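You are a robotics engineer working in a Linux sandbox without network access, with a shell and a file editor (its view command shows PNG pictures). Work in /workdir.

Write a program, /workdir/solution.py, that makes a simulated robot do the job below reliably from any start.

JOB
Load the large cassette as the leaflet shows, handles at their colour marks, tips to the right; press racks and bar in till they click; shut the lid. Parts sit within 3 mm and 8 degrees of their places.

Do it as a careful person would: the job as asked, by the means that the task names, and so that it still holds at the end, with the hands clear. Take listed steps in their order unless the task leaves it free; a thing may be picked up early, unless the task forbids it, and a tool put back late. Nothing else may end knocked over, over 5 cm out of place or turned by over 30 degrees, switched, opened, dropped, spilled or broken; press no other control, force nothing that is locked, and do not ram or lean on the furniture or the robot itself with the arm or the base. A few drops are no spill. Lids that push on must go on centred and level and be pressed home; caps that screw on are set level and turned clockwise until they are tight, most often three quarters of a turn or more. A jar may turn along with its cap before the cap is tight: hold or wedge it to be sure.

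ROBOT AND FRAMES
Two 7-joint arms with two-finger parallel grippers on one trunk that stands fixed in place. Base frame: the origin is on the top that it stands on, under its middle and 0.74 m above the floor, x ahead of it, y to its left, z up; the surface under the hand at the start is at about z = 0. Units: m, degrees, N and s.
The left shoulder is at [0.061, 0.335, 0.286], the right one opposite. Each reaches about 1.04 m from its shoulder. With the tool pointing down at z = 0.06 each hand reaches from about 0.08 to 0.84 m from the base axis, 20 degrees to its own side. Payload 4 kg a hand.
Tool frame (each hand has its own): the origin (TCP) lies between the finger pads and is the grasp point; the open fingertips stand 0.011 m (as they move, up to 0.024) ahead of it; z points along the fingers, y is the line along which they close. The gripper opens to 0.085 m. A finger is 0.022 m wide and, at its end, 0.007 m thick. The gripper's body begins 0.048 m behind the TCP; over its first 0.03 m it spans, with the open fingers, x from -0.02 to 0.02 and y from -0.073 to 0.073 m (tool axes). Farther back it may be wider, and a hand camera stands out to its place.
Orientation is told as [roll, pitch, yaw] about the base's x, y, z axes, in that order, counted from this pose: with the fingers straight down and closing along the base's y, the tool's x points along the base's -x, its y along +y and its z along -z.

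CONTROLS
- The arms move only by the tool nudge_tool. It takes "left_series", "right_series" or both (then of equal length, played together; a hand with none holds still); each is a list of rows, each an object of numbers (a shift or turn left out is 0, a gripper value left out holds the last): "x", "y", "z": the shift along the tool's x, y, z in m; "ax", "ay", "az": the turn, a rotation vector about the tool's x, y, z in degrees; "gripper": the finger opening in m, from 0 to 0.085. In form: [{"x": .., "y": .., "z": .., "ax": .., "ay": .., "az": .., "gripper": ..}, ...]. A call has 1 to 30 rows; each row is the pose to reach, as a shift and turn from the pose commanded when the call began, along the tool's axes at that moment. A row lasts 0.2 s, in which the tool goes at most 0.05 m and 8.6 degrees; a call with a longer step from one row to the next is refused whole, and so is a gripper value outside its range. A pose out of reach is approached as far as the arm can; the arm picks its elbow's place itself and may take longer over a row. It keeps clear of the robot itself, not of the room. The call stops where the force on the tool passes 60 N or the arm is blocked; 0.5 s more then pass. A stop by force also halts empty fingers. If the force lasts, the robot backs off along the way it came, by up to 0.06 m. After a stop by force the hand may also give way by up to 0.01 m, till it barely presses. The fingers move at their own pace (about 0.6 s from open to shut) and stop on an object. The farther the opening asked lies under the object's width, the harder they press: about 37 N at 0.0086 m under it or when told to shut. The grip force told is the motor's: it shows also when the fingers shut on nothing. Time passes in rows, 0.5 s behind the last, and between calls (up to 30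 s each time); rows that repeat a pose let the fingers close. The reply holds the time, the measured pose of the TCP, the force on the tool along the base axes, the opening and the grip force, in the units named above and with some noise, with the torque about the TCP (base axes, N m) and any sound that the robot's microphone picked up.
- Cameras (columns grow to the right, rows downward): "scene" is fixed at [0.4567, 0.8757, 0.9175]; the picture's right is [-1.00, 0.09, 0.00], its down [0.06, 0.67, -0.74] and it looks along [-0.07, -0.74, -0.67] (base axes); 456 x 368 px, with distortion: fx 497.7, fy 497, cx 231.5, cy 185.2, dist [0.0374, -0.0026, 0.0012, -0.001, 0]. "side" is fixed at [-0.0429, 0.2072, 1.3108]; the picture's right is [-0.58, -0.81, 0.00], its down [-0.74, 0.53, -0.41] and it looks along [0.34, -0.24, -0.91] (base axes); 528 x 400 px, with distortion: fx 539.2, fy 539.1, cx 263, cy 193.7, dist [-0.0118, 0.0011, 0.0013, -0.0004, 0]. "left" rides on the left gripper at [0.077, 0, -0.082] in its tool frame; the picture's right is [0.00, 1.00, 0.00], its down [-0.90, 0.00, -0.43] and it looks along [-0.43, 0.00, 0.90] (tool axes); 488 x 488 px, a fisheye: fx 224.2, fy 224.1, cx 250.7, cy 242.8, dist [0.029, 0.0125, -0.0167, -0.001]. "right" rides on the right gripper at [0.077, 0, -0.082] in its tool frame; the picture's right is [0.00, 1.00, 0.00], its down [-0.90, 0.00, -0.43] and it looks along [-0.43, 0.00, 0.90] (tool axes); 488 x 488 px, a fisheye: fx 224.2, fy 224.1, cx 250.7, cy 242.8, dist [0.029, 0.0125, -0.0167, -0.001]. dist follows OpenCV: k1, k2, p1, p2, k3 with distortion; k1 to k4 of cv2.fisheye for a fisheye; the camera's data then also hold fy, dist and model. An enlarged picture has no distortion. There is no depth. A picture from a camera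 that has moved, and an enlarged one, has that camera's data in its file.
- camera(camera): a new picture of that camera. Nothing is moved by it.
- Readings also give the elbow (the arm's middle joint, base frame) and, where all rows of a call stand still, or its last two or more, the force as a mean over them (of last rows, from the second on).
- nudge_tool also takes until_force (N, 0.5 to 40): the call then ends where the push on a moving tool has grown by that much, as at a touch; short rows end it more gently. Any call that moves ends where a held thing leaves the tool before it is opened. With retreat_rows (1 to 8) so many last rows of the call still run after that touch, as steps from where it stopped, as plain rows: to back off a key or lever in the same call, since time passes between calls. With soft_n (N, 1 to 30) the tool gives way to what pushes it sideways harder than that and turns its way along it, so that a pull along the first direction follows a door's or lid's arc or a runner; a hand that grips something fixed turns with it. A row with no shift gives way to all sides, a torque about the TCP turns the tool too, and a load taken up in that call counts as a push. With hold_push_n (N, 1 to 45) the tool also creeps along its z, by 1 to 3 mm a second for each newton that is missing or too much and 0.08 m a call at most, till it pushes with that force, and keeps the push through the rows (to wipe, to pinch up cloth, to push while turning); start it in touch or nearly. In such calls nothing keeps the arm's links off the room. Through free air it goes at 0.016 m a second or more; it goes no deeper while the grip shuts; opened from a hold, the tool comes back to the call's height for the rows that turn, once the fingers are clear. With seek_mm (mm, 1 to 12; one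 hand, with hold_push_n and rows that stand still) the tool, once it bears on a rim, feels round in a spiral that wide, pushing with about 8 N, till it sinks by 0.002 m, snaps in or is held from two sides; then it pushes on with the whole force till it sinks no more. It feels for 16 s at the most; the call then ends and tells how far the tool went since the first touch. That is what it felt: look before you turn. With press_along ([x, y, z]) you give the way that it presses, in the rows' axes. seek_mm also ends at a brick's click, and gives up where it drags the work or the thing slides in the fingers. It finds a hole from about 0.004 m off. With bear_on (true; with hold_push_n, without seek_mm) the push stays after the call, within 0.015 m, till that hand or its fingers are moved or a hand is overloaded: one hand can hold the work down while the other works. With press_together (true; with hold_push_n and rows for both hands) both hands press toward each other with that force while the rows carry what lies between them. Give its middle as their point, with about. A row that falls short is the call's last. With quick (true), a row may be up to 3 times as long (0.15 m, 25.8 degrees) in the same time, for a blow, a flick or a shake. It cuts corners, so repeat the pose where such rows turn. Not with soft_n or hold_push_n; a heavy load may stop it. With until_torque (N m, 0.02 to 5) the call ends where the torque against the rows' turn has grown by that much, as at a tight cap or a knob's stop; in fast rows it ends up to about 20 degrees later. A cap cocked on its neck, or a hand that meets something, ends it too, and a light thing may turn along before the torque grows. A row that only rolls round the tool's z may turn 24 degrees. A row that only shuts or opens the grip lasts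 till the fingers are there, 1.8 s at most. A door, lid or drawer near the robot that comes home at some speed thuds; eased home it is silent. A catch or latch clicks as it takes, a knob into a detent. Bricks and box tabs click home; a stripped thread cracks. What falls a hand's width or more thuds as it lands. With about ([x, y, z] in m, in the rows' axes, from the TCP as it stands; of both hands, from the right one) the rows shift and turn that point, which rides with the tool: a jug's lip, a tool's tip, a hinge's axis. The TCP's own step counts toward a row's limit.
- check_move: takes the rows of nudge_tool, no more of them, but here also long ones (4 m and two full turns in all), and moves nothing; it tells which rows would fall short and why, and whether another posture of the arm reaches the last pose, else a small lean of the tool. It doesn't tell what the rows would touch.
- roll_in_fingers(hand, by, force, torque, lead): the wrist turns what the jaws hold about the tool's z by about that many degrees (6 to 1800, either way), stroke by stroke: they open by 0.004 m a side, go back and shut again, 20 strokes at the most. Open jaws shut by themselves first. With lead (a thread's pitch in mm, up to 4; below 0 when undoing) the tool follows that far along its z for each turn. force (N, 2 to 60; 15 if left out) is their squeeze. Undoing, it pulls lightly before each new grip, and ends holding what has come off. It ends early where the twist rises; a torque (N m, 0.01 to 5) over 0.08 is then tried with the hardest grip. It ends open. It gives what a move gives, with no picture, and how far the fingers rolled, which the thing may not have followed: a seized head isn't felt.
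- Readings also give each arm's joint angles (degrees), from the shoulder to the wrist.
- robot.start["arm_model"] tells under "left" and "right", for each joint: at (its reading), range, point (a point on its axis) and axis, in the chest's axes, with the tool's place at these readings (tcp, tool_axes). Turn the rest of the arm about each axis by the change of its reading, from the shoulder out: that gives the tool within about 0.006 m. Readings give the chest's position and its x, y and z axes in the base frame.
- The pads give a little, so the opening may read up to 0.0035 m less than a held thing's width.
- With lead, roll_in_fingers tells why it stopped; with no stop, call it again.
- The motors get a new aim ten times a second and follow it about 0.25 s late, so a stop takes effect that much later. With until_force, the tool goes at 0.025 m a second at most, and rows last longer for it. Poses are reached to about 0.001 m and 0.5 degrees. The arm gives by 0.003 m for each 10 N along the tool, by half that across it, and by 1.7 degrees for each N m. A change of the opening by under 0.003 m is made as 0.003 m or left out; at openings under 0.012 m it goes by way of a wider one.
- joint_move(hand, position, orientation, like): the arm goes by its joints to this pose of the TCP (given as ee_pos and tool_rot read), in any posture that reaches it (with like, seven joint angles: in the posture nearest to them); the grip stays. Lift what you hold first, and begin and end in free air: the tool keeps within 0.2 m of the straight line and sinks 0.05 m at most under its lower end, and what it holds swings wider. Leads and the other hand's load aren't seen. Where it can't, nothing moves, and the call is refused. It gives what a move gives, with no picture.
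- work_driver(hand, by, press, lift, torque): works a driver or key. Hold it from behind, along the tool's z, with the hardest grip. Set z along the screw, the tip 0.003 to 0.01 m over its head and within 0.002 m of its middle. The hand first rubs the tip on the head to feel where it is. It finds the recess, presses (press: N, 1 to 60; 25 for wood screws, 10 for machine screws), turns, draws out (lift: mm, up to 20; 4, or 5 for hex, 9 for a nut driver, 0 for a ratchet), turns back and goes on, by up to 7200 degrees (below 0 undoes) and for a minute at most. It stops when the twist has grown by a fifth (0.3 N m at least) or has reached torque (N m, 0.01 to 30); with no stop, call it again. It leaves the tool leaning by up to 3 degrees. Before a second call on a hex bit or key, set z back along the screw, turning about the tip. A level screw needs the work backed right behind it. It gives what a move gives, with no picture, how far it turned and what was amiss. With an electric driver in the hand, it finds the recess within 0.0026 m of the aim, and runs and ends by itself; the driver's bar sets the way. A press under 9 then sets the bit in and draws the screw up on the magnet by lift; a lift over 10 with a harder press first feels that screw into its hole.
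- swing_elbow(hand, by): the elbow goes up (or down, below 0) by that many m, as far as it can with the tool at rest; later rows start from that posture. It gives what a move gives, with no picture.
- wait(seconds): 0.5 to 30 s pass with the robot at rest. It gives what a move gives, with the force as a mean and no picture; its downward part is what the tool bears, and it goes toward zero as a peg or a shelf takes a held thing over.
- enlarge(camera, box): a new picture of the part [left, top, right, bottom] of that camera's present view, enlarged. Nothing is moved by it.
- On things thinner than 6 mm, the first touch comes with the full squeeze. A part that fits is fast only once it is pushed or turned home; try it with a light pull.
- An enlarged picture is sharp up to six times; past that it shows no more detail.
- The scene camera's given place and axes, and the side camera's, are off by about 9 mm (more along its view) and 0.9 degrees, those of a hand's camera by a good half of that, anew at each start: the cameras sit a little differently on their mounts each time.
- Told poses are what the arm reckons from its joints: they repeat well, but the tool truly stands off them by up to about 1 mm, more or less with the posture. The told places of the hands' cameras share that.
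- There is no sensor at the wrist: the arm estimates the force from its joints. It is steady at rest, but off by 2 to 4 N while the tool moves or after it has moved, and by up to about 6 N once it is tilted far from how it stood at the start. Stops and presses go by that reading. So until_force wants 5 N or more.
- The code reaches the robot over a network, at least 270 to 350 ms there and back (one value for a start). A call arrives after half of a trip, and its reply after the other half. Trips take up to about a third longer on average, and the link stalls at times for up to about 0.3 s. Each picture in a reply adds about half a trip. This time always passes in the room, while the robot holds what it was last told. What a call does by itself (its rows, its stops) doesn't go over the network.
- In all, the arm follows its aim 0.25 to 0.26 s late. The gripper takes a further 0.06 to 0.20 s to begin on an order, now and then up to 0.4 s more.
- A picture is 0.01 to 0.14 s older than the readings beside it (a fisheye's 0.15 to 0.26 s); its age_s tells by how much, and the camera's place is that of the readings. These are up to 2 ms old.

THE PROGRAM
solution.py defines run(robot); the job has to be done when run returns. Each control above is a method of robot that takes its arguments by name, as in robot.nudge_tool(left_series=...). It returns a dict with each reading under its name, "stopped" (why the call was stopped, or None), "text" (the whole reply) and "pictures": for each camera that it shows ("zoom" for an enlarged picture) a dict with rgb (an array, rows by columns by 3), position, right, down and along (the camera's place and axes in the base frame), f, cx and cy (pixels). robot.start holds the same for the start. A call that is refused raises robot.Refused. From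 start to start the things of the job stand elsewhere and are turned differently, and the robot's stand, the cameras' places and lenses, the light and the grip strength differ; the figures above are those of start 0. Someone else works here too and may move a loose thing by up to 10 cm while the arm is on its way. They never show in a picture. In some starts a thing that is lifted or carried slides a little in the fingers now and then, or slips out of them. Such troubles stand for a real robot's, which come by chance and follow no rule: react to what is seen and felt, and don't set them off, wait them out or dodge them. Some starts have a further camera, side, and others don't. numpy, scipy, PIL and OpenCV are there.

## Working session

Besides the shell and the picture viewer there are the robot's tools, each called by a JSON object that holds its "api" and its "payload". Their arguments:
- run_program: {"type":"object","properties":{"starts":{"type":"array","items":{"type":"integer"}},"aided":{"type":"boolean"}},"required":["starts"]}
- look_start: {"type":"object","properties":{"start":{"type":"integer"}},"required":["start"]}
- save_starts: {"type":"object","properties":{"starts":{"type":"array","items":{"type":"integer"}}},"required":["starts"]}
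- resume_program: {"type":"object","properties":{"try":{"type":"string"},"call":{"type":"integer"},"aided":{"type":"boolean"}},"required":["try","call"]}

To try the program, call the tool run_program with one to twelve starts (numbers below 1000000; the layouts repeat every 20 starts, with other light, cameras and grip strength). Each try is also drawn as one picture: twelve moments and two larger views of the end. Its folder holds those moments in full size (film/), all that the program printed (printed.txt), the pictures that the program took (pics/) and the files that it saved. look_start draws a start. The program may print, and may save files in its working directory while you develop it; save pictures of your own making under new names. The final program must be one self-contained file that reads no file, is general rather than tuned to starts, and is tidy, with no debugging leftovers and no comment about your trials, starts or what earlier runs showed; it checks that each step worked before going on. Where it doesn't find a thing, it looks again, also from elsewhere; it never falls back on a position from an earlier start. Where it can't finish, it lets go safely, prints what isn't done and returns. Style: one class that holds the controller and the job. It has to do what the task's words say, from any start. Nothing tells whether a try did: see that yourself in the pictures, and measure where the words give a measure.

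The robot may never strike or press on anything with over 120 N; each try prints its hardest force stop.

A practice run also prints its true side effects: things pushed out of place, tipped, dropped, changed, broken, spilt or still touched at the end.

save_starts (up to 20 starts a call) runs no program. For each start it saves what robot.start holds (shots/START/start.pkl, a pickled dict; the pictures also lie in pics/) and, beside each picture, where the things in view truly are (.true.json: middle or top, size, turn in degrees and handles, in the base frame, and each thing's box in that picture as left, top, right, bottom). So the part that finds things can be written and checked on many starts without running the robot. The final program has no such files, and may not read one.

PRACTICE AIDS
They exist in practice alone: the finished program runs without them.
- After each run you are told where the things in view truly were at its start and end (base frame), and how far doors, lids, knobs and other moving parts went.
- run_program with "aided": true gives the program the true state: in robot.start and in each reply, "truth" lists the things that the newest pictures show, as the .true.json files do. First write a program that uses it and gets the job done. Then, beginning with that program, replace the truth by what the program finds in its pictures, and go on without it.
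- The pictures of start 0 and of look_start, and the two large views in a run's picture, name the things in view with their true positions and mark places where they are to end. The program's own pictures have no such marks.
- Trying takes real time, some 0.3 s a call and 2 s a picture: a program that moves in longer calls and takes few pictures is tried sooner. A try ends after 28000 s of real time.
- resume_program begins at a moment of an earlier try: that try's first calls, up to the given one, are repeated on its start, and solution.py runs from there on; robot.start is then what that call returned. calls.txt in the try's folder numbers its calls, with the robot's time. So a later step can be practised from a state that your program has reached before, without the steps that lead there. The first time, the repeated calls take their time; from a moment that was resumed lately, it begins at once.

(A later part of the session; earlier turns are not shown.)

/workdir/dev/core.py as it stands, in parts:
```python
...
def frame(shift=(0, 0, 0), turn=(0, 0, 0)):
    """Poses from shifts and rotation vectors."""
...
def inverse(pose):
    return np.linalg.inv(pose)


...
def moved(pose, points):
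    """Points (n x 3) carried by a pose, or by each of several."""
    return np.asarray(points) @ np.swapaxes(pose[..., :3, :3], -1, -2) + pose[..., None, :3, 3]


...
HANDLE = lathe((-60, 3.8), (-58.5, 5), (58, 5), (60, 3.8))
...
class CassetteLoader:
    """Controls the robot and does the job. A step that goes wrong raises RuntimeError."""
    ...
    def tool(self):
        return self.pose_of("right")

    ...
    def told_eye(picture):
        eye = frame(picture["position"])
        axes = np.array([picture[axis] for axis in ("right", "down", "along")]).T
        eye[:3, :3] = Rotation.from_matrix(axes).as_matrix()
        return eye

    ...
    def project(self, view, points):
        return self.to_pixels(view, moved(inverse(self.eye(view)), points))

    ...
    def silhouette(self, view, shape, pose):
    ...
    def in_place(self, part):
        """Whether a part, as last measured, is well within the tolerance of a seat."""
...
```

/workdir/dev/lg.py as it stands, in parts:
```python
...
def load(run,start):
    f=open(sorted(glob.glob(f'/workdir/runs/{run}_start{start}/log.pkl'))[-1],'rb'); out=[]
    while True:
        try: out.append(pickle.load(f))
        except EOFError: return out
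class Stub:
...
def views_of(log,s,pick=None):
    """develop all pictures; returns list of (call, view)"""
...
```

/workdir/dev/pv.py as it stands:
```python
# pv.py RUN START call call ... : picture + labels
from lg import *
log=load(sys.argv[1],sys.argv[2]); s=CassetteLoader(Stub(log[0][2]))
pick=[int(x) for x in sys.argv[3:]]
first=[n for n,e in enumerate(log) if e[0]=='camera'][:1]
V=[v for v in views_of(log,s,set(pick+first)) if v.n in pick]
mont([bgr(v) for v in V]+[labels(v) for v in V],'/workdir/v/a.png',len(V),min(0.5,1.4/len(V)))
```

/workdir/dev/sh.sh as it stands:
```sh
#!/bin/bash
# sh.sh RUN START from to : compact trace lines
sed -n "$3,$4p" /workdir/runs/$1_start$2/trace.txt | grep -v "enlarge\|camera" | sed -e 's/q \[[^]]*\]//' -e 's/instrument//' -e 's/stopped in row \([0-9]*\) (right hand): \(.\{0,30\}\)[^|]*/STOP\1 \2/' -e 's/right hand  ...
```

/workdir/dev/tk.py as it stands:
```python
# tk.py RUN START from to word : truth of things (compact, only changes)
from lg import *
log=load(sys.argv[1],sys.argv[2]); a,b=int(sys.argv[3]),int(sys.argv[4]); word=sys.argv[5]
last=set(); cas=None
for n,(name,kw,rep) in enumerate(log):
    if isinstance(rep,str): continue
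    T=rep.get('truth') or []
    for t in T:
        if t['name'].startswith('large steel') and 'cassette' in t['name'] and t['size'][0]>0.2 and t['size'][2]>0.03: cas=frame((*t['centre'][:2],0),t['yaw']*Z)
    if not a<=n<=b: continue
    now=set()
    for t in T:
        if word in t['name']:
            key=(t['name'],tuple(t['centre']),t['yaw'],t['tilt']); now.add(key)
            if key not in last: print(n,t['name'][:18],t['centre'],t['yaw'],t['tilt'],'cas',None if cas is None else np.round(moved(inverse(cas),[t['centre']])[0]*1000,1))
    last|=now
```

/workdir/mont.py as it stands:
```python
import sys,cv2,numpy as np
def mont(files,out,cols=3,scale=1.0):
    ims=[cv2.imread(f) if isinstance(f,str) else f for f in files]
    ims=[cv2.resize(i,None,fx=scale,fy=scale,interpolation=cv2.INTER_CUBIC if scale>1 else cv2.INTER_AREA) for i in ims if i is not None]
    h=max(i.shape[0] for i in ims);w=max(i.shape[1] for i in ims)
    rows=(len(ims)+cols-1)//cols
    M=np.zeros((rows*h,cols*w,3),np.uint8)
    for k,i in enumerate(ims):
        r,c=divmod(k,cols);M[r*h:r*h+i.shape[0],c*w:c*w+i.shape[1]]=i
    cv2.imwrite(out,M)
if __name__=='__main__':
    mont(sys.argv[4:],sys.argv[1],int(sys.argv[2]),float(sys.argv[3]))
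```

{"api": "run_program", "payload": {"starts": [8,0,3,4,6,9], "aided": true}}

```text
start 8: the program ran to its end; ended at 816 s after 448 calls; force stops 0; side effects: none; picture: runs/014_start8/film.png
truly, at the start (base frame, m): large steel cassette middle [0.185, -0.12, 0.018], turned 6.0 degrees; blue mirror middle [0.255, 0.086, 0.019], turned -86.0 degrees; yellow probe middle [0.318, 0.095, 0.019], turned -86.0 degrees; red scaler middle [0.159, 0.083, 0.019], turned -86.0 degrees; green plugger middle [0.286, 0.093, 0.019], turned -86.0 degrees; purple burnisher middle [0.19, 0.085, 0.019], turned -86.0 degrees; black spatula middle [0.223, 0.084, 0.019], turned -86.0 degrees; notched rack middle [0.306, -0.251, 0.009], turned -84.0 degrees; notched rack middle [0.368, -0.092, 0.006], turned 143.0 degrees; orange holding bar middle [0.275, -0.332, 0.005], turned -105.0 degrees; leaflet middle [0.611, 0.194, 0.133], turned -104.0 degrees; large cassette lid middle [0.17, 0.007, 0.125], turned to 112.0 degrees (shut 0.0, open 112.0); red waste tray middle [0.28, 0.36, 0.014], turned -90.0 degrees; instrument rest middle [0.236, 0.103, 0.01], turned -86.0 degrees
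truly, at the end (base frame, m): large steel cassette middle [0.185, -0.126, 0.018], turned 7.0 degrees; blue mirror middle [0.182, -0.063, 0.019], turned 7.0 degrees; yellow probe middle [0.182, -0.088, 0.019], turned 7.0 degrees; red scaler middle [0.185, -0.114, 0.019], turned 7.0 degrees; green plugger middle [0.189, -0.138, 0.019], turned 7.0 degrees; purple burnisher middle [0.192, -0.163, 0.019], turned 7.0 degrees; black spatula middle [0.198, -0.187, 0.019], turned 7.0 degrees; notched rack middle [0.222, -0.121, 0.015], turned -173.0 degrees; notched rack middle [0.149, -0.131, 0.015], turned 7.0 degrees; orange holding bar middle [0.185, -0.126, 0.029], turned 7.0 degrees; large cassette lid middle [0.186, -0.129, 0.037], turned to -0.0 degrees (shut 0.0, open 112.0); green trap lid middle [0.29, 0.55, 0.107], turned -90.0 degrees; instrument rest middle [0.239, 0.103, 0.01], turned -86.0 degrees; suction trap middle [0.29, 0.55, 0.049], turned -90.0 degrees; clogged strainer middle [0.26, 0.715, 0.04], turned -90.0 degrees
truly, parts that move: large cassette lid turns from 0 (shut) to 112 (open) degrees: 112 at the start, -0 to 112 on the way, -0 at the end; ultraviolet cabinet door turns from 0 (shut) to 110 (open) degrees: 0 at the start, 0 to 0 on the way, 0 at the end; ultraviolet cabinet power switch turns from 0 (shut) to 50 (open) degrees: -0 at the start, -0 to -0 on the way, -0 at the end
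Setback: stopped in row 14 (right hand): the held thing left the tool; the commanded pose is now the measured one
Setback: stopped in row 6 (right hand): the held thing left the tool; the commanded pose is now the measured one
The cassette is loaded and shut.
t=815 picks=321212122

start 0: the program ran to its end; ended at 962 s after 515 calls; force stops 0; side effects: none; picture: runs/014_start0/film.png
truly, at the start (base frame, m): large steel cassette middle [0.323, -0.176, 0.018], turned 4.0 degrees; blue mirror middle [0.37, 0.057, 0.019], turned -66.0 degrees; yellow probe middle [0.427, 0.087, 0.019], turned -66.0 degrees; red scaler middle [0.28, 0.022, 0.019], turned -66.0 degrees; green plugger middle [0.397, 0.074, 0.019], turned -66.0 degrees; purple burnisher middle [0.309, 0.035, 0.019], turned -66.0 degrees; black spatula middle [0.34, 0.045, 0.019], turned -66.0 degrees; notched rack middle [0.3, -0.308, 0.009], turned -90.0 degrees; notched rack middle [0.408, -0.374, 0.006], turned -90.0 degrees; orange holding bar middle [0.285, -0.437, 0.005], turned -87.0 degrees; leaflet middle [0.622, 0.156, 0.133], turned -79.0 degrees; large cassette lid middle [0.314, -0.049, 0.125], turned to 112.0 degrees (shut 0.0, open 112.0); instrument rest middle [0.347, 0.067, 0.01], turned -66.0 degrees; mouth prop middle [0.35, -0.7, 0.129], turned 110.0 degrees; red waste tray middle [0.28, 0.31, 0.014], turned -90.0 degrees; ultraviolet cabinet door middle [0.433, -0.774, 0.237], turned to 0.0 degrees (shut 0.0, open 110.0)
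truly, at the end (base frame, m): large steel cassette middle [0.324, -0.176, 0.018], turned 5.0 degrees; blue mirror middle [0.325, -0.114, 0.019], turned 5.0 degrees; yellow probe middle [0.323, -0.139, 0.019], turned 5.0 degrees; red scaler middle [0.325, -0.164, 0.019], turned 5.0 degrees; green plugger middle [0.326, -0.189, 0.019], turned 5.0 degrees; purple burnisher middle [0.33, -0.214, 0.019], turned 5.0 degrees; black spatula middle [0.335, -0.239, 0.019], turned 5.0 degrees; notched rack middle [0.288, -0.179, 0.015], turned 5.0 degrees; notched rack middle [0.361, -0.173, 0.015], turned -175.0 degrees; orange holding bar middle [0.324, -0.176, 0.029], turned 5.0 degrees; large cassette lid middle [0.325, -0.179, 0.037], turned to -0.0 degrees (shut 0.0, open 112.0); green trap lid middle [0.29, 0.5, 0.107], turned -90.0 degrees; instrument rest middle [0.35, 0.069, 0.01], turned -66.0 degrees; suction trap middle [0.29, 0.5, 0.049], turned -90.0 degrees
truly, parts that move: large cassette lid turns from 0 (shut) to 112 (open) degrees: 112 at the start, -0 to 112 on the way, -0 at the end; ultraviolet cabinet door turns from 0 (shut) to 110 (open) degrees: 0 at the start, 0 to 0 on the way, 0 at the end
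Setback: the fingers missed the first rack
Setback: stopped in row 1 (right hand): the held thing left the tool; the commanded pose is now the measured one
Setback: the cassette is no longer where it was
The cassette is loaded and shut.
t=962 picks=313312122

start 3: the program ran to its end; ended at 1234 s after 659 calls; force stops 0; side effects: none; picture: runs/014_start3/film.png
truly, at the start (base frame, m): large steel cassette middle [0.346, -0.418, 0.018], turned -6.0 degrees; blue mirror middle [0.361, -0.218, 0.019], turned -92.0 degrees; yellow probe middle [0.425, -0.216, 0.019], turned -92.0 degrees; red scaler middle [0.266, -0.21, 0.019], turned -92.0 degrees; green plugger middle [0.393, -0.215, 0.019], turned -92.0 degrees; purple burnisher middle [0.298, -0.211, 0.019], turned -92.0 degrees; black spatula middle [0.329, -0.216, 0.019], turned -92.0 degrees; notched rack middle [0.265, -0.582, 0.009], turned -101.0 degrees; notched rack middle [0.157, -0.648, 0.006], turned 100.0 degrees; orange holding bar middle [0.452, -0.609, 0.005], turned 142.0 degrees; large cassette lid middle [0.359, -0.291, 0.125], turned to 112.0 degrees (shut 0.0, open 112.0); leaflet middle [0.608, -0.194, 0.133], turned -96.0 degrees; instrument rest middle [0.345, -0.199, 0.01], turned -92.0 degrees; red waste tray middle [0.28, 0.06, 0.014], turned -90.0 degrees; green trap lid middle [0.29, 0.25, 0.107], turned -90.0 degrees; mouth prop middle [0.35, -0.95, 0.129], turned 110.0 degrees
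truly, at the end (base frame, m): large steel cassette middle [0.346, -0.418, 0.018], turned -6.0 degrees; blue mirror middle [0.361, -0.357, 0.019], turned -6.0 degrees; yellow probe middle [0.353, -0.381, 0.019], turned -6.0 degrees; red scaler middle [0.349, -0.406, 0.019], turned -6.0 degrees; green plugger middle [0.346, -0.431, 0.019], turned -6.0 degrees; purple burnisher middle [0.301, -0.211, 0.019], turned -92.0 degrees; black spatula middle [0.347, -0.481, 0.019], turned -6.0 degrees; notched rack middle [0.309, -0.414, 0.015], turned 174.0 degrees; notched rack middle [0.383, -0.422, 0.015], turned -6.0 degrees; orange holding bar middle [0.452, -0.609, 0.005], turned 142.0 degrees; large cassette lid middle [0.359, -0.291, 0.125], turned to 112.0 degrees (shut 0.0, open 112.0); instrument rest middle [0.35, -0.199, 0.01], turned -92.0 degrees; clogged strainer middle [0.26, 0.415, 0.04], turned -90.0 degrees; green trap lid middle [0.29, 0.25, 0.107], turned -90.0 degrees
truly, parts that move: large cassette lid turns from 0 (shut) to 112 (open) degrees: 112 at the start, 112 to 112 on the way, 112 at the end; ultraviolet cabinet door turns from 0 (shut) to 110 (open) degrees: 0 at the start, 0 to 0 on the way, 0 at the end
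Setback: the fingers missed the first rack
Setback: the fingers met something by the black instrument
Setback: the fingers met something by the black instrument
Setback: the fingers met something by the blue instrument
Setback: the fingers met something by the blue instrument
Setback: the fingers met something by the blue instrument
Setback: the fingers met something by the blue instrument
Setback: the fingers met something by the blue instrument
Setback: the fingers met something by the blue instrument
Setback: the fingers met something by the blue instrument
Setback: the fingers met something by the blue instrument
Setback: the fingers met something by the blue instrument
Setback: the fingers met something by the blue instrument
Setback: the fingers met something by the blue instrument
Setback: the fingers met something by the blue instrument
Setback: the fingers met something by the blue instrument
Setback: the fingers met something by the blue instrument
Setback: the fingers met something by the blue instrument
Setback: the fingers met something by the blue instrument
Setback: the fingers met something by the blue instrument
Not done: the purple instrument is not in place; the blue instrument is not in place; the holding bar is not in place; the lid is not latched.
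t=1233 picks=414012190

start 4: the program ran to its end; ended at 633 s after 362 calls; force stops 0; side effects: none; picture: runs/014_start4/film.png
truly, at the start (base frame, m): large steel cassette middle [0.259, -0.565, 0.018], turned 5.0 degrees; blue mirror middle [0.351, -0.346, 0.019], turned -91.0 degrees; yellow probe middle [0.415, -0.342, 0.019], turned -91.0 degrees; red scaler middle [0.255, -0.34, 0.019], turned -91.0 degrees; green plugger middle [0.383, -0.341, 0.019], turned -91.0 degrees; purple burnisher middle [0.287, -0.34, 0.019], turned -91.0 degrees; black spatula middle [0.319, -0.344, 0.019], turned -91.0 degrees; notched rack middle [0.213, -0.705, 0.009], turned -92.0 degrees; notched rack middle [0.061, -0.702, 0.006], turned 152.0 degrees; orange holding bar middle [0.339, -0.796, 0.005], turned -102.0 degrees; leaflet middle [0.587, -0.261, 0.133], turned -85.0 degrees; large cassette lid middle [0.248, -0.438, 0.125], turned to 112.0 degrees (shut 0.0, open 112.0); green trap lid middle [0.24, 0.1, 0.107], turned -90.0 degrees; red waste tray middle [0.23, -0.09, 0.014], turned -90.0 degrees; suction trap middle [0.24, 0.1, 0.049], turned -90.0 degrees; leaflet middle [0.574, 0.22, 0.133], turned -90.0 degrees
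truly, at the end (base frame, m): large steel cassette middle [0.259, -0.566, 0.018], turned 5.0 degrees; blue mirror middle [0.352, -0.346, 0.019], turned -91.0 degrees; yellow probe middle [0.417, -0.342, 0.019], turned -91.0 degrees; red scaler middle [0.257, -0.34, 0.019], turned -91.0 degrees; green plugger middle [0.385, -0.342, 0.019], turned -91.0 degrees; purple burnisher middle [0.289, -0.34, 0.019], turned -91.0 degrees; black spatula middle [0.268, -0.628, 0.019], turned 5.0 degrees; notched rack middle [0.296, -0.563, 0.015], turned -175.0 degrees; notched rack middle [0.222, -0.569, 0.015], turned 5.0 degrees; orange holding bar middle [0.339, -0.796, 0.005], turned -102.0 degrees; large cassette lid middle [0.248, -0.439, 0.125], turned to 112.0 degrees (shut 0.0, open 112.0); instrument rest middle [0.336, -0.327, 0.01], turned -91.0 degrees
truly, parts that move: large cassette lid turns from 0 (shut) to 112 (open) degrees: 112 at the start, 112 to 112 on the way, 112 at the end; ultraviolet cabinet door turns from 0 (shut) to 110 (open) degrees: 0 at the start, 0 to 0 on the way, 0 at the end
*a, **k)
             ~^^^^^^^^^^^^^^^
  File "solution.py", line 749, in fit
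    layers = [self.layer(part, guess, view) for view in views]
              ~~~~~~~~~~^^^^^^^^^^^^^^^^^^^
  File "solution.py", line 725, in layer
    radius = 0.003 / self.pixel_size(view, pose[:3, 3])
                                           ~~~~^^^^^^^
TypeError: 'NoneType' object is not subscriptable

Setback: 'NoneType' object is not subscriptable
 r = f(self, *a, **k)
             ~^^^^^^^^^^^^^^^
  File "solution.py", line 749, in fit
    layers = [self.layer(part, guess, view) for view in views]
              ~~~~~~~~~~^^^^^^^^^^^^^^^^^^^
  File "solution.py", line 725, in layer
    radius = 0.003 / self.pixel_size(view, pose[:3, 3])
                                           ~~~~^^^^^^^
TypeError: 'NoneType' object is not subscriptable

Setback: 'NoneType' object is not subscriptable
 r = f(self, *a, **k)
             ~^^^^^^^^^^^^^^^
  File "solution.py", line 749, in fit
    layers = [self.layer(part, guess, view) for view in views]
              ~~~~~~~~~~^^^^^^^^^^^^^^^^^^^
  File "solution.py", line 725, in layer
    radius = 0.003 / self.pixel_size(view, pose[:3, 3])
                                           ~~~~^^^^^^^
TypeError: 'NoneType' object is not subscriptable

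Setback: 'NoneType' object is not subscriptable
 r = f(self, *a, **k)
             ~^^^^^^^^^^^^^^^
  File "solution.py", line 749, in fit
    layers = [self.layer(part, guess, view) for view in views]
              ~~~~~~~~~~^^^^^^^^^^^^^^^^^^^
  File "solution.py", line 725, in layer
    radius = 0.003 / self.pixel_size(view, pose[:3, 3])
                                           ~~~~^^^^^^^
TypeError: 'NoneType' object is not subscriptable

Setback: 'NoneType' object is not subscriptable
 r = f(self, *a, **k)
             ~^^^^^^^^^^^^^^^
  File "solution.py", line 749, in fit
    layers = [self.layer(part, guess, view) for view in views]
              ~~~~~~~~~~^^^^^^^^^^^^^^^^^^^
  File "solution.py", line 725, in layer
    radius = 0.003 / self.pixel_size(view, pose[:3, 3])
                                           ~~~~^^^^^^^
TypeError: 'NoneType' object is not subscriptable

Not done: the black instrument is not in place; the purple instrument is not in place; the green instrument is not in place; the red instrument is not in place; the yellow instrument is not in place; the blue instrument is not in place; the holding bar is not in place; the lid is not latched.
t=633 picks=141000000

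start 6: the program ran to its end; ended at 582 s after 341 calls; force stops 0; side effects: none; picture: runs/014_start6/film.png
truly, at the start (base frame, m): large steel cassette middle [0.349, -0.199, 0.018], turned -170.0 degrees; blue mirror middle [0.261, 0.013, 0.019], turned -92.0 degrees; yellow probe middle [0.326, 0.015, 0.019], turned -92.0 degrees; red scaler middle [0.166, 0.021, 0.019], turned -92.0 degrees; green plugger middle [0.294, 0.016, 0.019], turned -92.0 degrees; purple burnisher middle [0.198, 0.02, 0.019], turned -92.0 degrees; black spatula middle [0.23, 0.015, 0.019], turned -92.0 degrees; notched rack middle [0.283, -0.532, 0.006], turned 112.0 degrees; notched rack middle [0.281, -0.367, 0.009], turned -116.0 degrees; orange holding bar middle [0.182, -0.444, 0.005], turned 82.0 degrees; large cassette lid middle [0.373, -0.324, 0.125], turned to 112.0 degrees (shut 0.0, open 112.0); leaflet middle [0.651, 0.093, 0.133], turned -94.0 degrees; mouth prop middle [0.35, -0.75, 0.129], turned 110.0 degrees; ultraviolet cabinet door middle [0.433, -0.824, 0.237], turned to 0.0 degrees (shut 0.0, open 110.0); instrument rest middle [0.245, 0.032, 0.01], turned -92.0 degrees
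truly, at the end (base frame, m): large steel cassette middle [0.349, -0.199, 0.018], turned -170.0 degrees; blue mirror middle [0.261, 0.013, 0.019], turned -92.0 degrees; yellow probe middle [0.326, 0.015, 0.019], turned -92.0 degrees; red scaler middle [0.166, 0.021, 0.019], turned -92.0 degrees; green plugger middle [0.294, 0.016, 0.019], turned -92.0 degrees; purple burnisher middle [0.198, 0.02, 0.019], turned -92.0 degrees; black spatula middle [0.23, 0.015, 0.019], turned -92.0 degrees; notched rack middle [0.283, -0.532, 0.006], turned 112.0 degrees; notched rack middle [0.386, -0.192, 0.015], turned -169.0 degrees; orange holding bar middle [0.182, -0.444, 0.005], turned 82.0 degrees; mouth prop middle [0.35, -0.75, 0.129], turned 110.0 degrees; large cassette lid middle [0.373, -0.324, 0.125], turned to 112.0 degrees (shut 0.0, open 112.0); ultraviolet cabinet door middle [0.433, -0.824, 0.237], turned to 0.0 degrees (shut 0.0, open 110.0); green trap lid middle [0.29, 0.45, 0.107], turned -90.0 degrees; clogged strainer middle [0.26, 0.615, 0.04], turned -90.0 degrees; suction trap middle [0.29, 0.45, 0.049], turned -90.0 degrees
truly, parts that move: large cassette lid turns from 0 (shut) to 112 (open) degrees: 112 at the start, 112 to 112 on the way, 112 at the end; ultraviolet cabinet door turns from 0 (shut) to 110 (open) degrees: 0 at the start, 0 to 0 on the way, 0 at the end
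Setback: the first rack is no longer where it was
Setback: the cassette is no longer where it was
Setback: the first rack has slid too far in the fingers
Setback: the second rack is no longer where it was
Setback: the second rack is no longer where it was
Setback: the second rack is no longer where it was
Setback: the second rack is no longer where it was
Setback: the second rack is no longer where it was
Setback: the second rack is no longer where it was
Setback: the second rack is no longer where it was
Setback: the second rack is no longer where it was
Setback: the second rack is no longer where it was
Setback: the second rack is no longer where it was
Setback: the second rack is no longer where it was
Setback: the second rack is no longer where it was
Setback: the second rack is no longer where it was
Setback: the second rack is no longer where it was
Setback: the second rack is no longer where it was
Not done: the second rack is not in place; the black instrument is not in place; the purple instrument is not in place; the green instrument is not in place; the red instrument is not in place; the yellow instrument is not in place; the blue instrument is not in place; the holding bar is not in place; the lid is not latched.
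t=582 picks=490000000

start 9: the program ran to its end; ended at 742 s after 418 calls; force stops 0; side effects: none; picture: runs/014_start9/film.png
truly, at the start (base frame, m): large steel cassette middle [0.438, -0.324, 0.018], turned -166.0 degrees; blue mirror middle [0.347, -0.047, 0.019], turned -106.0 degrees; yellow probe middle [0.41, -0.061, 0.019], turned -106.0 degrees; red scaler middle [0.256, -0.016, 0.019], turned -106.0 degrees; green plugger middle [0.379, -0.052, 0.019], turned -106.0 degrees; purple burnisher middle [0.287, -0.025, 0.019], turned -106.0 degrees; black spatula middle [0.317, -0.038, 0.019], turned -106.0 degrees; notched rack middle [0.184, -0.384, 0.006], turned -151.0 degrees; notched rack middle [0.155, -0.563, 0.006], turned -165.0 degrees; orange holding bar middle [0.386, -0.561, 0.005], turned 118.0 degrees; large cassette lid middle [0.469, -0.447, 0.125], turned to 112.0 degrees (shut 0.0, open 112.0); instrument rest middle [0.336, -0.025, 0.01], turned -106.0 degrees; mouth prop middle [0.35, -0.85, 0.129], turned 110.0 degrees; leaflet middle [0.598, 0.031, 0.133], turned -92.0 degrees; ultraviolet cabinet door middle [0.433, -0.924, 0.237], turned to 0.0 degrees (shut 0.0, open 110.0); red waste tray middle [0.28, 0.16, 0.014], turned -90.0 degrees
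truly, at the end (base frame, m): large steel cassette middle [0.436, -0.32, 0.018], turned -166.0 degrees; blue mirror middle [0.445, -0.383, 0.019], turned -166.0 degrees; yellow probe middle [0.444, -0.358, 0.019], turned -166.0 degrees; red scaler middle [0.437, -0.334, 0.019], turned -166.0 degrees; green plugger middle [0.432, -0.309, 0.019], turned -166.0 degrees; purple burnisher middle [0.425, -0.285, 0.019], turned -166.0 degrees; black spatula middle [0.417, -0.26, 0.019], turned -166.0 degrees; notched rack middle [0.472, -0.311, 0.015], turned -166.0 degrees; notched rack middle [0.401, -0.33, 0.015], turned -166.0 degrees; orange holding bar middle [0.436, -0.32, 0.029], turned 14.0 degrees; large cassette lid middle [0.436, -0.318, 0.037], turned to -0.0 degrees (shut 0.0, open 112.0); instrument rest middle [0.339, -0.026, 0.01], turned -106.0 degrees; green trap lid middle [0.29, 0.35, 0.107], turned -90.0 degrees; clogged strainer middle [0.26, 0.515, 0.04], turned -90.0 degrees; leaflet middle [0.598, 0.031, 0.133], turned -92.0 degrees; suction trap middle [0.29, 0.35, 0.049], turned -90.0 degrees
truly, parts that move: large cassette lid turns from 0 (shut) to 112 (open) degrees: 112 at the start, -0 to 112 on the way, -0 at the end; ultraviolet cabinet door turns from 0 (shut) to 110 (open) degrees: 0 at the start, 0 to 0 on the way, 0 at the end
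Setback: stopped in row 9 (right hand): the arm was blocked; the commanded pose is now the measured one
Setback: stopped in row 3 (right hand): the arm was blocked (forearm on something outside); the commanded pose is now the measured one
Setback: stopped in row 2 (right hand): the arm was blocked (forearm on something outside); the commanded pose is now the measured one
Setback: the fingers missed the second rack
The cassette is loaded and shut.
t=741 picks=332111111
```

```bash
cd /workdir/dev; cat > ev.sh <<'E'
#!/bin/bash
# ev.sh RUN START [from] [n] : events
grep -n -E ">> (advance|insert|set_a|press|survey|swing)|!! (pick|insert|set_aside|find|shut_lid|review|press_on) |in_place.*False \[\[|  plan |heard" /workdir/runs/$1_start$2/trace.txt | sed -E -e 's/ instrument//' -e 's/plan ([a-z ]*) P\([^)]*\) -> plan/plan/' -e 's/in_place ([a-z ]*) P\([^)]*\) -> False/off \1/' -e 's/#([0-9]*) .*(heard.*)/#\1 \2/' -e 's/0\.([0-9]{3})[0-9]/.\1/g' -e 's/([0-9])\.[0-9]([ )])/\1\2/g' -e 's/seat=P\(([^ ]*) [^ ]* [^ ]* (y[^ ]*) [^ ]* (r[^)]*)\)/seat \1 \2 \3/' -e 's/ +/ /g' -e 's/, /,/g' | awk -F: -v a=${3:-0} '$1>=a' | head -${4:-60} | cut -c1-130
E
chmod +x ev.sh; ./ev.sh 014 3 0 75
```

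```text
4:>> survey []
35:>> advance [first rack P(.151 -.641 .004 y-169 p-0 r-1)]
47: plan c=1 seat=None roll=-18 g=P(-.000 -.024 .014 y135 p90 r135) 
55: !! pick the fingers missed the first rack
65:>> advance [first rack P(.156 -.648 .006 y-170 p-0 r-90)]
76: plan c=7 seat=None roll=-90 g=P(-.004 -.024 .000 y170 p-0 r90) 
86:>> set_aside []
98:>> advance [first rack P(.160 -.630 .006 y135 p0 r-90)]
107: plan c=0 seat=None roll=-18 g=P(-.000 -.021 .018 y90 p80 r180) 
118:>> set_aside []
134:>> advance [first rack P(.685 -.525 .008 y-60 p0 r0)]
145: plan c=0 seat .037 y90 r0 roll=0 g=P(.000 .000 .022 y-0 p0 r180) 
154:>> insert []
169:#109 heard: snap
181:>> advance [second rack P(.272 -.585 .002 y168 p0 r-0)]
190: plan c=0 seat -.037 y90 r0 roll=0 g=P(-.004 .000 .023 y180 p-10 r180) 
199:>> insert []
212:#137 heard: snap
224:>> advance [black P(.323 -.180 -.010 y88 p-9 r0)]
239: plan c=5 seat -.015 y0 r-14 roll=0 g=P(.000 .006 .017 y180 p0 r-159) 
250:>> insert []
275: off black [[5.4,-0.5,-0.0,-0.0,0.0,0.1]] 
276:>> advance [black P(.330 -.479 .019 y-5 p-0 r-0)]
284: off black [[5.3,-1.0,0.0,-0.0,-0.0,-0.1]] 
285: plan c=13 seat -.015 y0 r-7 roll=0 g=P(.028 .010 .018 y170 p17 r-150) 
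297:>> insert []
320: off black [[2.4,-0.6,0.0,0.0,-0.0,0.3]] 
321:>> advance [black P(.327 -.479 .019 y-5 p0 r0)]
329: off black [[2.1,-0.8,0.0,0.0,-0.0,0.0]] 
330: plan c=7 seat -.015 y0 r0 roll=0 g=P(-.039 .005 .019 y-2 p-9 r165) 
337: !! pick the fingers met something by the black
348: off black [[2.1,-0.7,-0.0,-0.0,-0.0,-0.2]] 
349:>> advance [black P(.327 -.479 .019 y-6 p0 r-0)]
358: off black [[2.3,-1.3,0.0,0.0,0.0,-0.0]] 
359: plan c=12 seat -.015 y0 r0 roll=0 g=P(-.039 .005 .019 y-2 p-9 r165) 
366: !! pick the fingers met something by the black
378:>> advance [blue P(.357 -.184 -.005 y87 p-4 r-0)]
392: plan c=3 seat -.015 y0 r14 roll=0 g=P(.005 -.007 .019 y176 p-9 r158) 
402:>> insert []
431: off blue [[2.0,-0.3,-0.0,0.0,-0.0,0.1]] 
432:>> advance [blue P(.341 -.354 .019 y-6 p0 r0)]
441:>> advance [yellow P(.422 -.193 .010 y87 p-1 r-0)]
454: plan c=1 seat -.015 y0 r0 roll=0 g=P(.010 -.007 .019 y176 p-9 r158) 
463:>> insert []
494:>> advance [red P(.268 -.192 .019 y87 p-0 r0)]
505: plan c=3 seat -.015 y0 r14 roll=0 g=P(.015 .000 .020 y180 p-10 r180) 
516:>> insert []
544: off red [[3.8,-0.0,-0.0,-0.0,0.0,0.1]] 
548: off blue [[2.8,-0.1,-0.0,0.0,-0.0,0.0]] 
549:>> advance [blue P(.341 -.354 .019 y-6 p0 r-0)]
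557: off blue [[1.9,-0.6,0.0,-0.0,-0.0,-0.0]] 
558: plan c=71 seat -.015 y0 r0 roll=0 g=P(-.035 -.002 .021 y2 p-19 r-172) 
567: !! pick the fingers met something by the blue
581: off red [[3.6,-0.1,-0.0,-0.0,0.0,0.1]] 
585: off blue [[2.3,-0.2,0.0,-0.0,0.0,0.1]] 
586:>> advance [blue P(.341 -.354 .019 y-5 p-0 r-0)]
594: off blue [[2.6,-0.7,0.0,-0.0,-0.0,-0.1]] 
595: plan c=73 seat -.015 y0 r0 roll=0 g=P(-.035 -.002 .021 y2 p-19 r-172) 
603: !! pick the fingers met something by the blue
617: off red [[3.6,-0.1,-0.0,-0.0,0.0,0.0]] 
621: off blue [[2.3,-0.1,0.0,-0.0,0.0,0.0]] 
622:>> advance [blue P(.341 -.354 .019 y-5 p-0 r-0)]
630: off blue [[2.2,-0.7,0.0,-0.0,-0.0,-0.1]] 
631: plan c=75 seat -.015 y0 r0 roll=0 g=P(-.035 -.002 .021 y2 p-19 r-172) 
639: !! pick the fingers met something by the blue
653: off red [[3.8,-0.1,0.0,0.0,0.0,-0.0]] 
657: off blue [[2.9,-0.2,0.0,-0.0,0.0,0.0]] 
658:>> advance [blue P(.341 -.354 .019 y-5 p-0 r-0)]
666: off blue [[2.1,-0.6,-0.0,-0.0,-0.0,-0.1]] 
667: plan c=76 seat -.015 y0 r0 roll=0 g=P(.038 -.002 .021 y-177 p19 r172) 
676: !! pick the fingers met something by the blue
690: off red [[3.4,-0.1,0.0,0.0,-0.0,0.1]] 
694: off blue [[2.1,-0.2,0.0,0.0,-0.0,0.1]] 
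695:>> advance [blue P(.341 -.354 .019 y-6 p0 r0)]
704:>> advance [red P(.337 -.404 .019 y-5 p0 r-0)]
```

```bash
cd /workdir/dev; ./sh.sh 014 3 250 266 150 | grep -v "^>>"; python3 tk.py 014 3 163 178 black | cut -c1-100; python3 t8.py 014 3 8 22 | cut -c1-150
```

```text
#159 t=285 [0.254,-0.1301,0.2502] [-19.2,-1.3,-78.7] F [0.0,0.2,0.6] g 0.0097  
#160 t=288 [0.3051,-0.3001,0.2497] [-26.1,-4.9,-27.4] F [-0.9,-0.8,0.6] g 0.0097  
#161 t=292 [0.3299,-0.4478,0.0943] [-34.9,0.1,-6.0] F [-1.5,0.2,1.3] g 0.0097  
   check_grasp  -> . in tool P(-0.0216 0.0005 -0.0186 y-0.8 p1.5 r21.0) ov=0.86/1.00
   fit_cassette  -> 0.967 P(0.3466 -0.4179 0.0000 y-6.0 p0.0 r0.0) 
#163 t=294 [0.3488,-0.4606,0.0583] [-35.2,1.5,-6.2] F [-1.7,-0.5,2.2] g 0.0097  
   check_grasp  -> . in tool P(-0.0061 0.0004 -0.0178 y-0.9 p3.2 r20.9) ov=0.80/1.00
   fit_cassette  -> 1.000 P(0.3465 -0.4176 0.0000 y-6.0 p0.0 r0.0) 
#165 t=296 [0.3334,-0.4698,0.0537] [-34.5,3.3,-7.2] F [-1.1,-0.4,1.9] g 0.0097  
#166 t=298 [0.3328,-0.4685,0.035] [-35.3,2.6,-7.3] F [-2.1,-0.4,7.0] g 0.0097  
#167 t=300 [0.3324,-0.4684,0.035] [-35.3,2.6,-7.3] F [-1.1,-1.8,1.0] g 0.0153  
#168 t=303 [0.3351,-0.4578,0.0489] [-34.9,3.0,-7.3] F [-0.5,-2.0,2.2] g 0.0153  
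#169 t=304 [0.3379,-0.4405,0.0735] [-34.9,2.9,-7.3] F [-0.7,-1.1,-1.1] g 0.0153  
163 black spatula [0.366, -0.474, 0.042] -6.0 23 cas [ 25.7 -53.6  42. ]
165 black spatula [0.35, -0.483, 0.037] -7.0 21 cas [ 10.8 -64.2  37. ]
166 black spatula [0.35, -0.482, 0.019] -6.0 21 cas [ 10.7 -63.2  19. ]
143 
172  bla 0.4 0.2 z-0.7 o0.80 |
200  bla 1.4 -0.5 z0.6 o0.74 |
214  bla 1.0 -0.5 z-1.9 o0.87 |
228  bla 0.6 -0.2 z-0.0 o0.89 |
258  bla 0.5 -0.3 z-1.6 o0.88 | blu -0.0 -0.0 z-0.6 o0.92 |
hand 162 black d1 cam x-75 z84 [-6.2 -0.2 -0.  -1. ] 0.89
hand 164 black d2 cam x-72 z86 [ 0.7 -0.5 -0.6 -0. ] 0.87
hand 190 black d29 cam x-14 z103 [ 0.2  0.6  0.4 -0.9] 0.95
hand 192 black d30 cam x-11 z104 [-1.1 -0.1  0.9 -1. ] 0.84
hand 248 blue d7 cam x-83 z72 [-0.6 -0.6  1.7  0.8] 0.96
hand 250 blue d7 cam x-83 z73 [-0.7  0.2  2.   0.3] 0.95
hand 281 yellow d12 cam x-78 z82 [ 0.3 -0.2  1.7 -0.1] 0.95
hand 283 yellow d11 cam x-78 z83 [-0.5 -0.5  1.4 -0.3] 0.96
hand 311 red d15 cam x-74 z86 [-0.4  0.1  1.2 -1.2] 0.95
hand 313 red d16 cam x-72 z87 [ 0.1 -0.   0.9  0.9] 0.97
hand 415 green d6 cam x-84 z83 [ 0.8  0.5 -0.4 -1.1] 0.87
hand 417 green d6 cam x-82 z85 [ 1.4  0.  -0.5  0.3] 0.88
hand 505 red d9 cam x116 z57 [-2.5  0.1 -1.   0.5] 0.92
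hand 507 red d9 cam x116 z56 [ 7.6  1.5 -0.2 -0.2] 0.92
```

```bash
cd /workdir/dev; python3 pv.py 014 3 162 164
```

```text
(no output)
```

View /workdir/v/a.png

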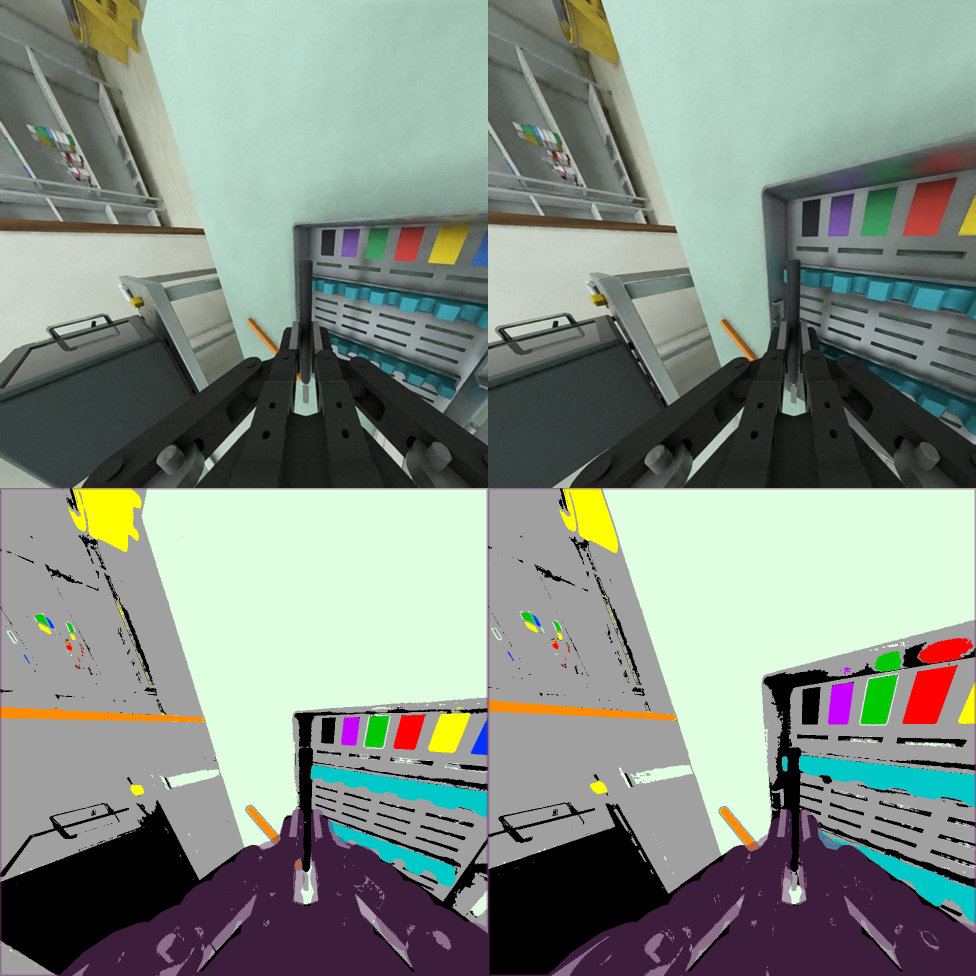

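```bash
cd /workdir/dev; cat > t11.py <<'E'
from lg import *
ims=[]
for run,st,calls in (('014',3,(162,164,172)),('013',0,(174,176,231)),('013',1,(160,162,169)),('014',9,())):
    if not calls: continue
    log=load(run,st); s=CassetteLoader(Stub(log[0][2]))
    first=[n for n,e in enumerate(log) if e[0]=='camera'][:1]
    for v in views_of(log,s,set(list(calls)+first))[1:]:
        t=[t for t in v.truth if t['name']=='black spatula'][0]
        true=frame(t['centre'],t['yaw']*Z)@frame(-0.0205*X)
        val=v.rgb.max(2); val=val/np.percentile(val[~v.blind][::7],75)
        sil=cv2.erode(s.silhouette(v,HANDLE,true),np.ones((7,7)))>0
        q=np.percentile(val[sil&~v.blind],[10,50,75,90]); print(run,st,v.n,q.round(2))
        c=s.project(v,moved(true,[(-0.04,0,0)]))[0].astype(int).clip(160,816)
        g=(val[c[1]-160:c[1]+160,c[0]-160:c[0]+160]/0.6*255).clip(0,255).astype(np.uint8)
        ims.append(cv2.applyColorMap(g,cv2.COLORMAP_TURBO))
cv2.imwrite('/workdir/v/a.png',np.vstack([np.hstack(ims[i:i+3]) for i in (0,3,6)]))
E
python3 t11.py
```

```text
014 3 162 [0.09 0.21 0.25 0.32]
014 3 164 [0.09 0.2  0.25 0.29]
014 3 172 [0.27 0.36 0.54 0.72]
013 0 174 [0.05 0.19 0.24 0.28]
013 0 176 [0.05 0.19 0.24 0.27]
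013 0 231 [0.21 0.29 0.33 0.48]
013 1 160 [0.12 0.21 0.25 0.39]
013 1 162 [0.12 0.19 0.25 0.44]
013 1 169 [0.22 0.34 0.37 0.39]
```

View /workdir/v/a.png

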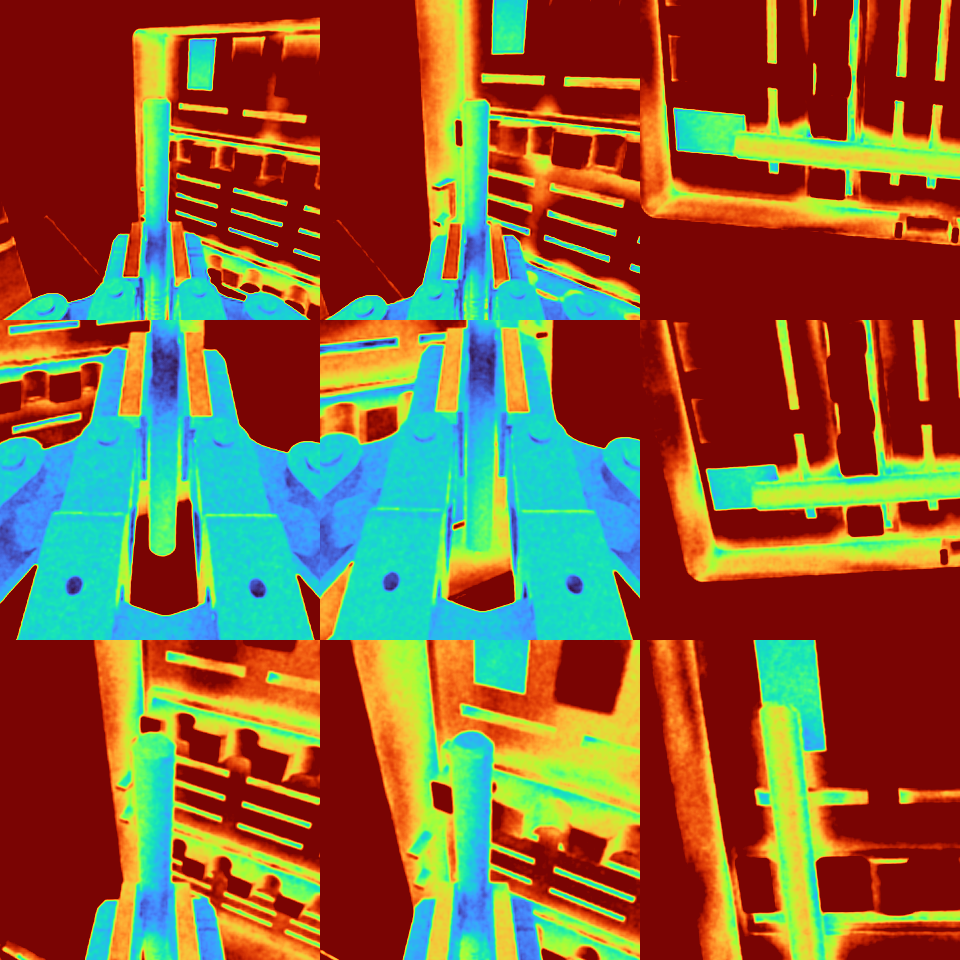

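```bash
cd /workdir/dev; ./sh.sh 014 3 516 532 120 | grep -v "^>>"; python3 tk.py 014 3 311 320 "red sc" | cut -c1-100;  ./sh.sh 014 3 405 420 120 | grep -v "^>>"; python3 tk.py 014 3 249 258 "blue mi" | cut -c1-100
```

```text
#307 t=583 [0.2704,-0.1902,0.2498] [5.5,-1.7,-144.8] F [-1.9,-0.7,1.3] g 0.0097  
#308 t=586 [0.2723,-0.2884,0.25] [-5.8,1.8,123.5] F [-0.8,0.0,1.0] g 0.0097  
#309 t=590 [0.2746,-0.3803,0.2503] [1.1,-13.2,38.0] F [-0.2,0.9,2.0] g 0.0097  
#310 t=593 [0.3468,-0.4299,0.0989] [14.1,-9.7,-8.1] F [-2.1,-0.6,1.9] g 0.0097  
   check_grasp  -> . in tool P(-0.0187 0.0008 -0.0169 y-0.2 p-8.7 r-0.0) ov=0.96/1.00
   fit_cassette  -> 0.891 P(0.3464 -0.4177 0.0000 y-6.0 p0.0 r0.0) 
#312 t=596 [0.3465,-0.4208,0.0623] [14.4,-8.6,-8.1] F [-0.1,-0.8,0.3] g 0.0097  
   check_grasp  -> . in tool P(-0.0213 0.0008 -0.0157 y-0.4 p-7.9 r-0.0) ov=0.96/0.95
   fit_cassette  -> 0.975 P(0.3463 -0.4176 0.0000 y-6.0 p0.0 r0.0) 
#314 t=597 [0.3515,-0.4108,0.0565] [13.9,-8.0,-7.5] F [-3.0,-2.9,1.7] g 0.0097  
#315 t=600 [0.3513,-0.4108,0.0392] [14.0,-7.6,-7.5] F [-3.0,0.1,2.7] g 0.0097  STOP7 the force on the tool changed 
#316 t=601 [0.3515,-0.4108,0.0391] [14.0,-7.6,-7.5] F [-2.7,0.1,1.8] g 0.0144  
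#317 t=603 [0.3479,-0.4158,0.0585] [14.0,-7.6,-7.5] F [0.0,-0.5,0.0] g 0.0144  
#318 t=604 [0.3431,-0.4224,0.0873] [14.0,-7.7,-7.4] F [-0.3,-0.3,-0.3] g 0.0144  
311 red scaler [0.349, -0.425, 0.079] -6.0 1 cas [ 3.7 -6.6 79. ]
312 red scaler [0.348, -0.416, 0.042] -6.0 1 cas [ 1.8  2.2 42. ]
313 red scaler [0.348, -0.416, 0.043] -6.0 1 cas [ 1.8  2.2 43. ]
314 red scaler [0.353, -0.406, 0.037] -5.0 2 cas [ 5.7 12.7 37. ]
315 red scaler [0.352, -0.406, 0.019] -5.0 1 cas [ 4.7 12.6 19. ]
316 red scaler [0.353, -0.406, 0.019] -6.0 4 cas [ 5.7 12.7 19. ]
#245 t=454 [0.4026,-0.2899,0.2496] [9.8,-27.7,38.4] F [0.8,-1.5,0.6] g 0.0099  
#246 t=458 [0.3408,-0.3873,0.0954] [35.5,-8.2,-11.8] F [-1.1,-1.4,1.0] g 0.0099  
#247 swing t=460 [0.3412,-0.3869,0.0958] [35.4,-8.2,-11.7] F [-0.4,0.1,1.8] g 0.0099  oor
   check_grasp  -> . in tool P(-0.0100 0.0009 -0.0170 y-0.4 p-10.1 r-21.1) ov=0.96/1.00
   fit_cassette  -> 0.931 P(0.3462 -0.4175 0.0000 y-5.8 p0.0 r0.0) 
#249 t=462 [0.342,-0.3753,0.0576] [35.4,-8.2,-11.7] F [-1.7,-1.2,1.9] g 0.0099  
   check_grasp  -> . in tool P(-0.0099 0.0011 -0.0162 y-0.3 p-10.7 r-21.1) ov=0.97/1.00
   fit_cassette  -> 0.874 P(0.3468 -0.4177 0.0000 y-5.8 p0.0 r0.0) 
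#251 t=464 [0.343,-0.3659,0.0531] [35.8,-9.2,-11.8] F [-1.7,-3.8,2.1] g 0.0099  
#252 t=466 [0.3448,-0.3662,0.0352] [35.5,-8.9,-11.6] F [-0.4,-0.3,3.9] g 0.0099  STOP7 the force on the tool changed 
#253 t=468 [0.3448,-0.3661,0.0352] [35.5,-8.9,-11.6] F [-0.1,-0.7,2.5] g 0.0144  
#254 t=470 [0.3399,-0.3775,0.0518] [35.5,-9.0,-11.6] F [-1.0,-0.1,-0.4] g 0.0148  
#255 t=471 [0.3321,-0.3933,0.0755] [35.4,-8.9,-11.7] F [-0.3,-1.5,0.9] g 0.0144  
249 blue mirror [0.358, -0.366, 0.041] -6.0 6 cas [ 6.5 53.  41. ]
251 blue mirror [0.359, -0.356, 0.037] -6.0 7 cas [ 6.4 63.  37. ]
252 blue mirror [0.361, -0.356, 0.019] -6.0 6 cas [ 8.4 63.2 19. ]
253 blue mirror [0.361, -0.357, 0.019] -6.0 15 cas [ 8.5 62.2 19. ]
```

```bash
cd /workdir/dev; cat > t12.py <<'E'
from lg import *
import collections
for run,st in (('014',3),('014',9)):
    log=load(run,st); s=CassetteLoader(Stub(log[0][2])); aim=s.tool; E=collections.defaultdict(list); since=0; why='start'
    for n,(name,kw,rep) in enumerate(log[1:],1):
        if isinstance(rep,str): continue
        if 'right_ee_pos' in rep: s.reading=rep
        if name=='nudge_tool' and 'right_series' in kw:
            r=kw['right_series'][-1]; aim=aim@frame([r.get(k,0) for k in 'xyz'],[r.get('a'+k,0) for k in 'xyz'])
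            if rep['stopped'] or 'reach' in rep['text'] or 'short' in rep['text']:
                aim=s.tool; why=str(rep['stopped'])[-60:]; continue
            if abs(rep['right_ft_force'][2])<4: E['move' if 'x' in r else 'grip'].append(s.tool[:3,3]-aim[:3,3]); E['since '+why].append(s.tool[:3,3]-aim[:3,3])
        elif name in('joint_move','swing_elbow'): aim=s.tool; why=name
        elif name=='enlarge':
            E['pic'].append((s.told_eye(rep['pictures']['zoom'])@inverse(s.mount))[:3,3]-aim[:3,3])
    for k,v in E.items(): v=np.array(v)*1000; print(k,len(v),v.mean(0).round(2),v.std(0).round(2),abs(v).max(0).round(1))
E
python3 t12.py
```

```text
move 361 [-0.05  0.01 -0.12] [0.7  0.57 0.5 ] [2.1 2.  1.7]
since start 1 [-0.2  0.5  0.4] [0. 0. 0.] [0.2 0.5 0.4]
since joint_move 13 [-0.48  0.51  0.53] [0.86 0.49 0.5 ] [1.9 1.7 1.2]
pic 183 [ 0.07  0.05 -0.4 ] [0.71 0.58 0.45] [2.1 1.7 2.1]
since swing_elbow 110 [0.18 0.02 0.05] [0.5  0.5  0.44] [1.9 1.7 2.6]
grip 53 [-0.03  0.08 -0.06] [0.44 0.35 0.55] [1.3 1.  2.6]
since ose now lies on the row's line, as far along as the tool got 290 [-0.12 -0.   -0.21] [0.7  0.56 0.5 ] [2.1 2.  1.7]
move 219 [ 0.01 -0.18 -0.25] [0.53 0.63 0.76] [2.3 2.3 2.4]
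since start 1 [-0.5  0.1 -0.1] [0. 0. 0.] [0.5 0.1 0.1]
since joint_move 44 [ 0.23  0.44 -0.59] [0.39 0.53 0.59] [1.5 1.6 1.6]
pic 102 [-0.11 -0.4  -0.09] [0.56 0.62 0.71] [2.6 1.9 2.1]
grip 44 [-0.   -0.08 -0.15] [0.45 0.59 0.76] [1.3 2.2 2.4]
since swing_elbow 175 [ 0.01 -0.31 -0.09] [0.47 0.53 0.77] [1.4 2.3 2.4]
since ose now lies on the row's line, as far along as the tool got 24 [-0.28 -0.13 -0.22] [0.76 0.63 0.7 ] [2.3 1.4 2.3]
since  arm was blocked; the commanded pose is now the measured one 1 [-0.7 -1.1  0.6] [0. 0. 0.] [0.7 1.1 0.6]
since mething outside); the commanded pose is now the measured one 18 [-0.03 -0.23 -0.81] [0.5  0.75 0.52] [1.1 1.9 1.7]
```

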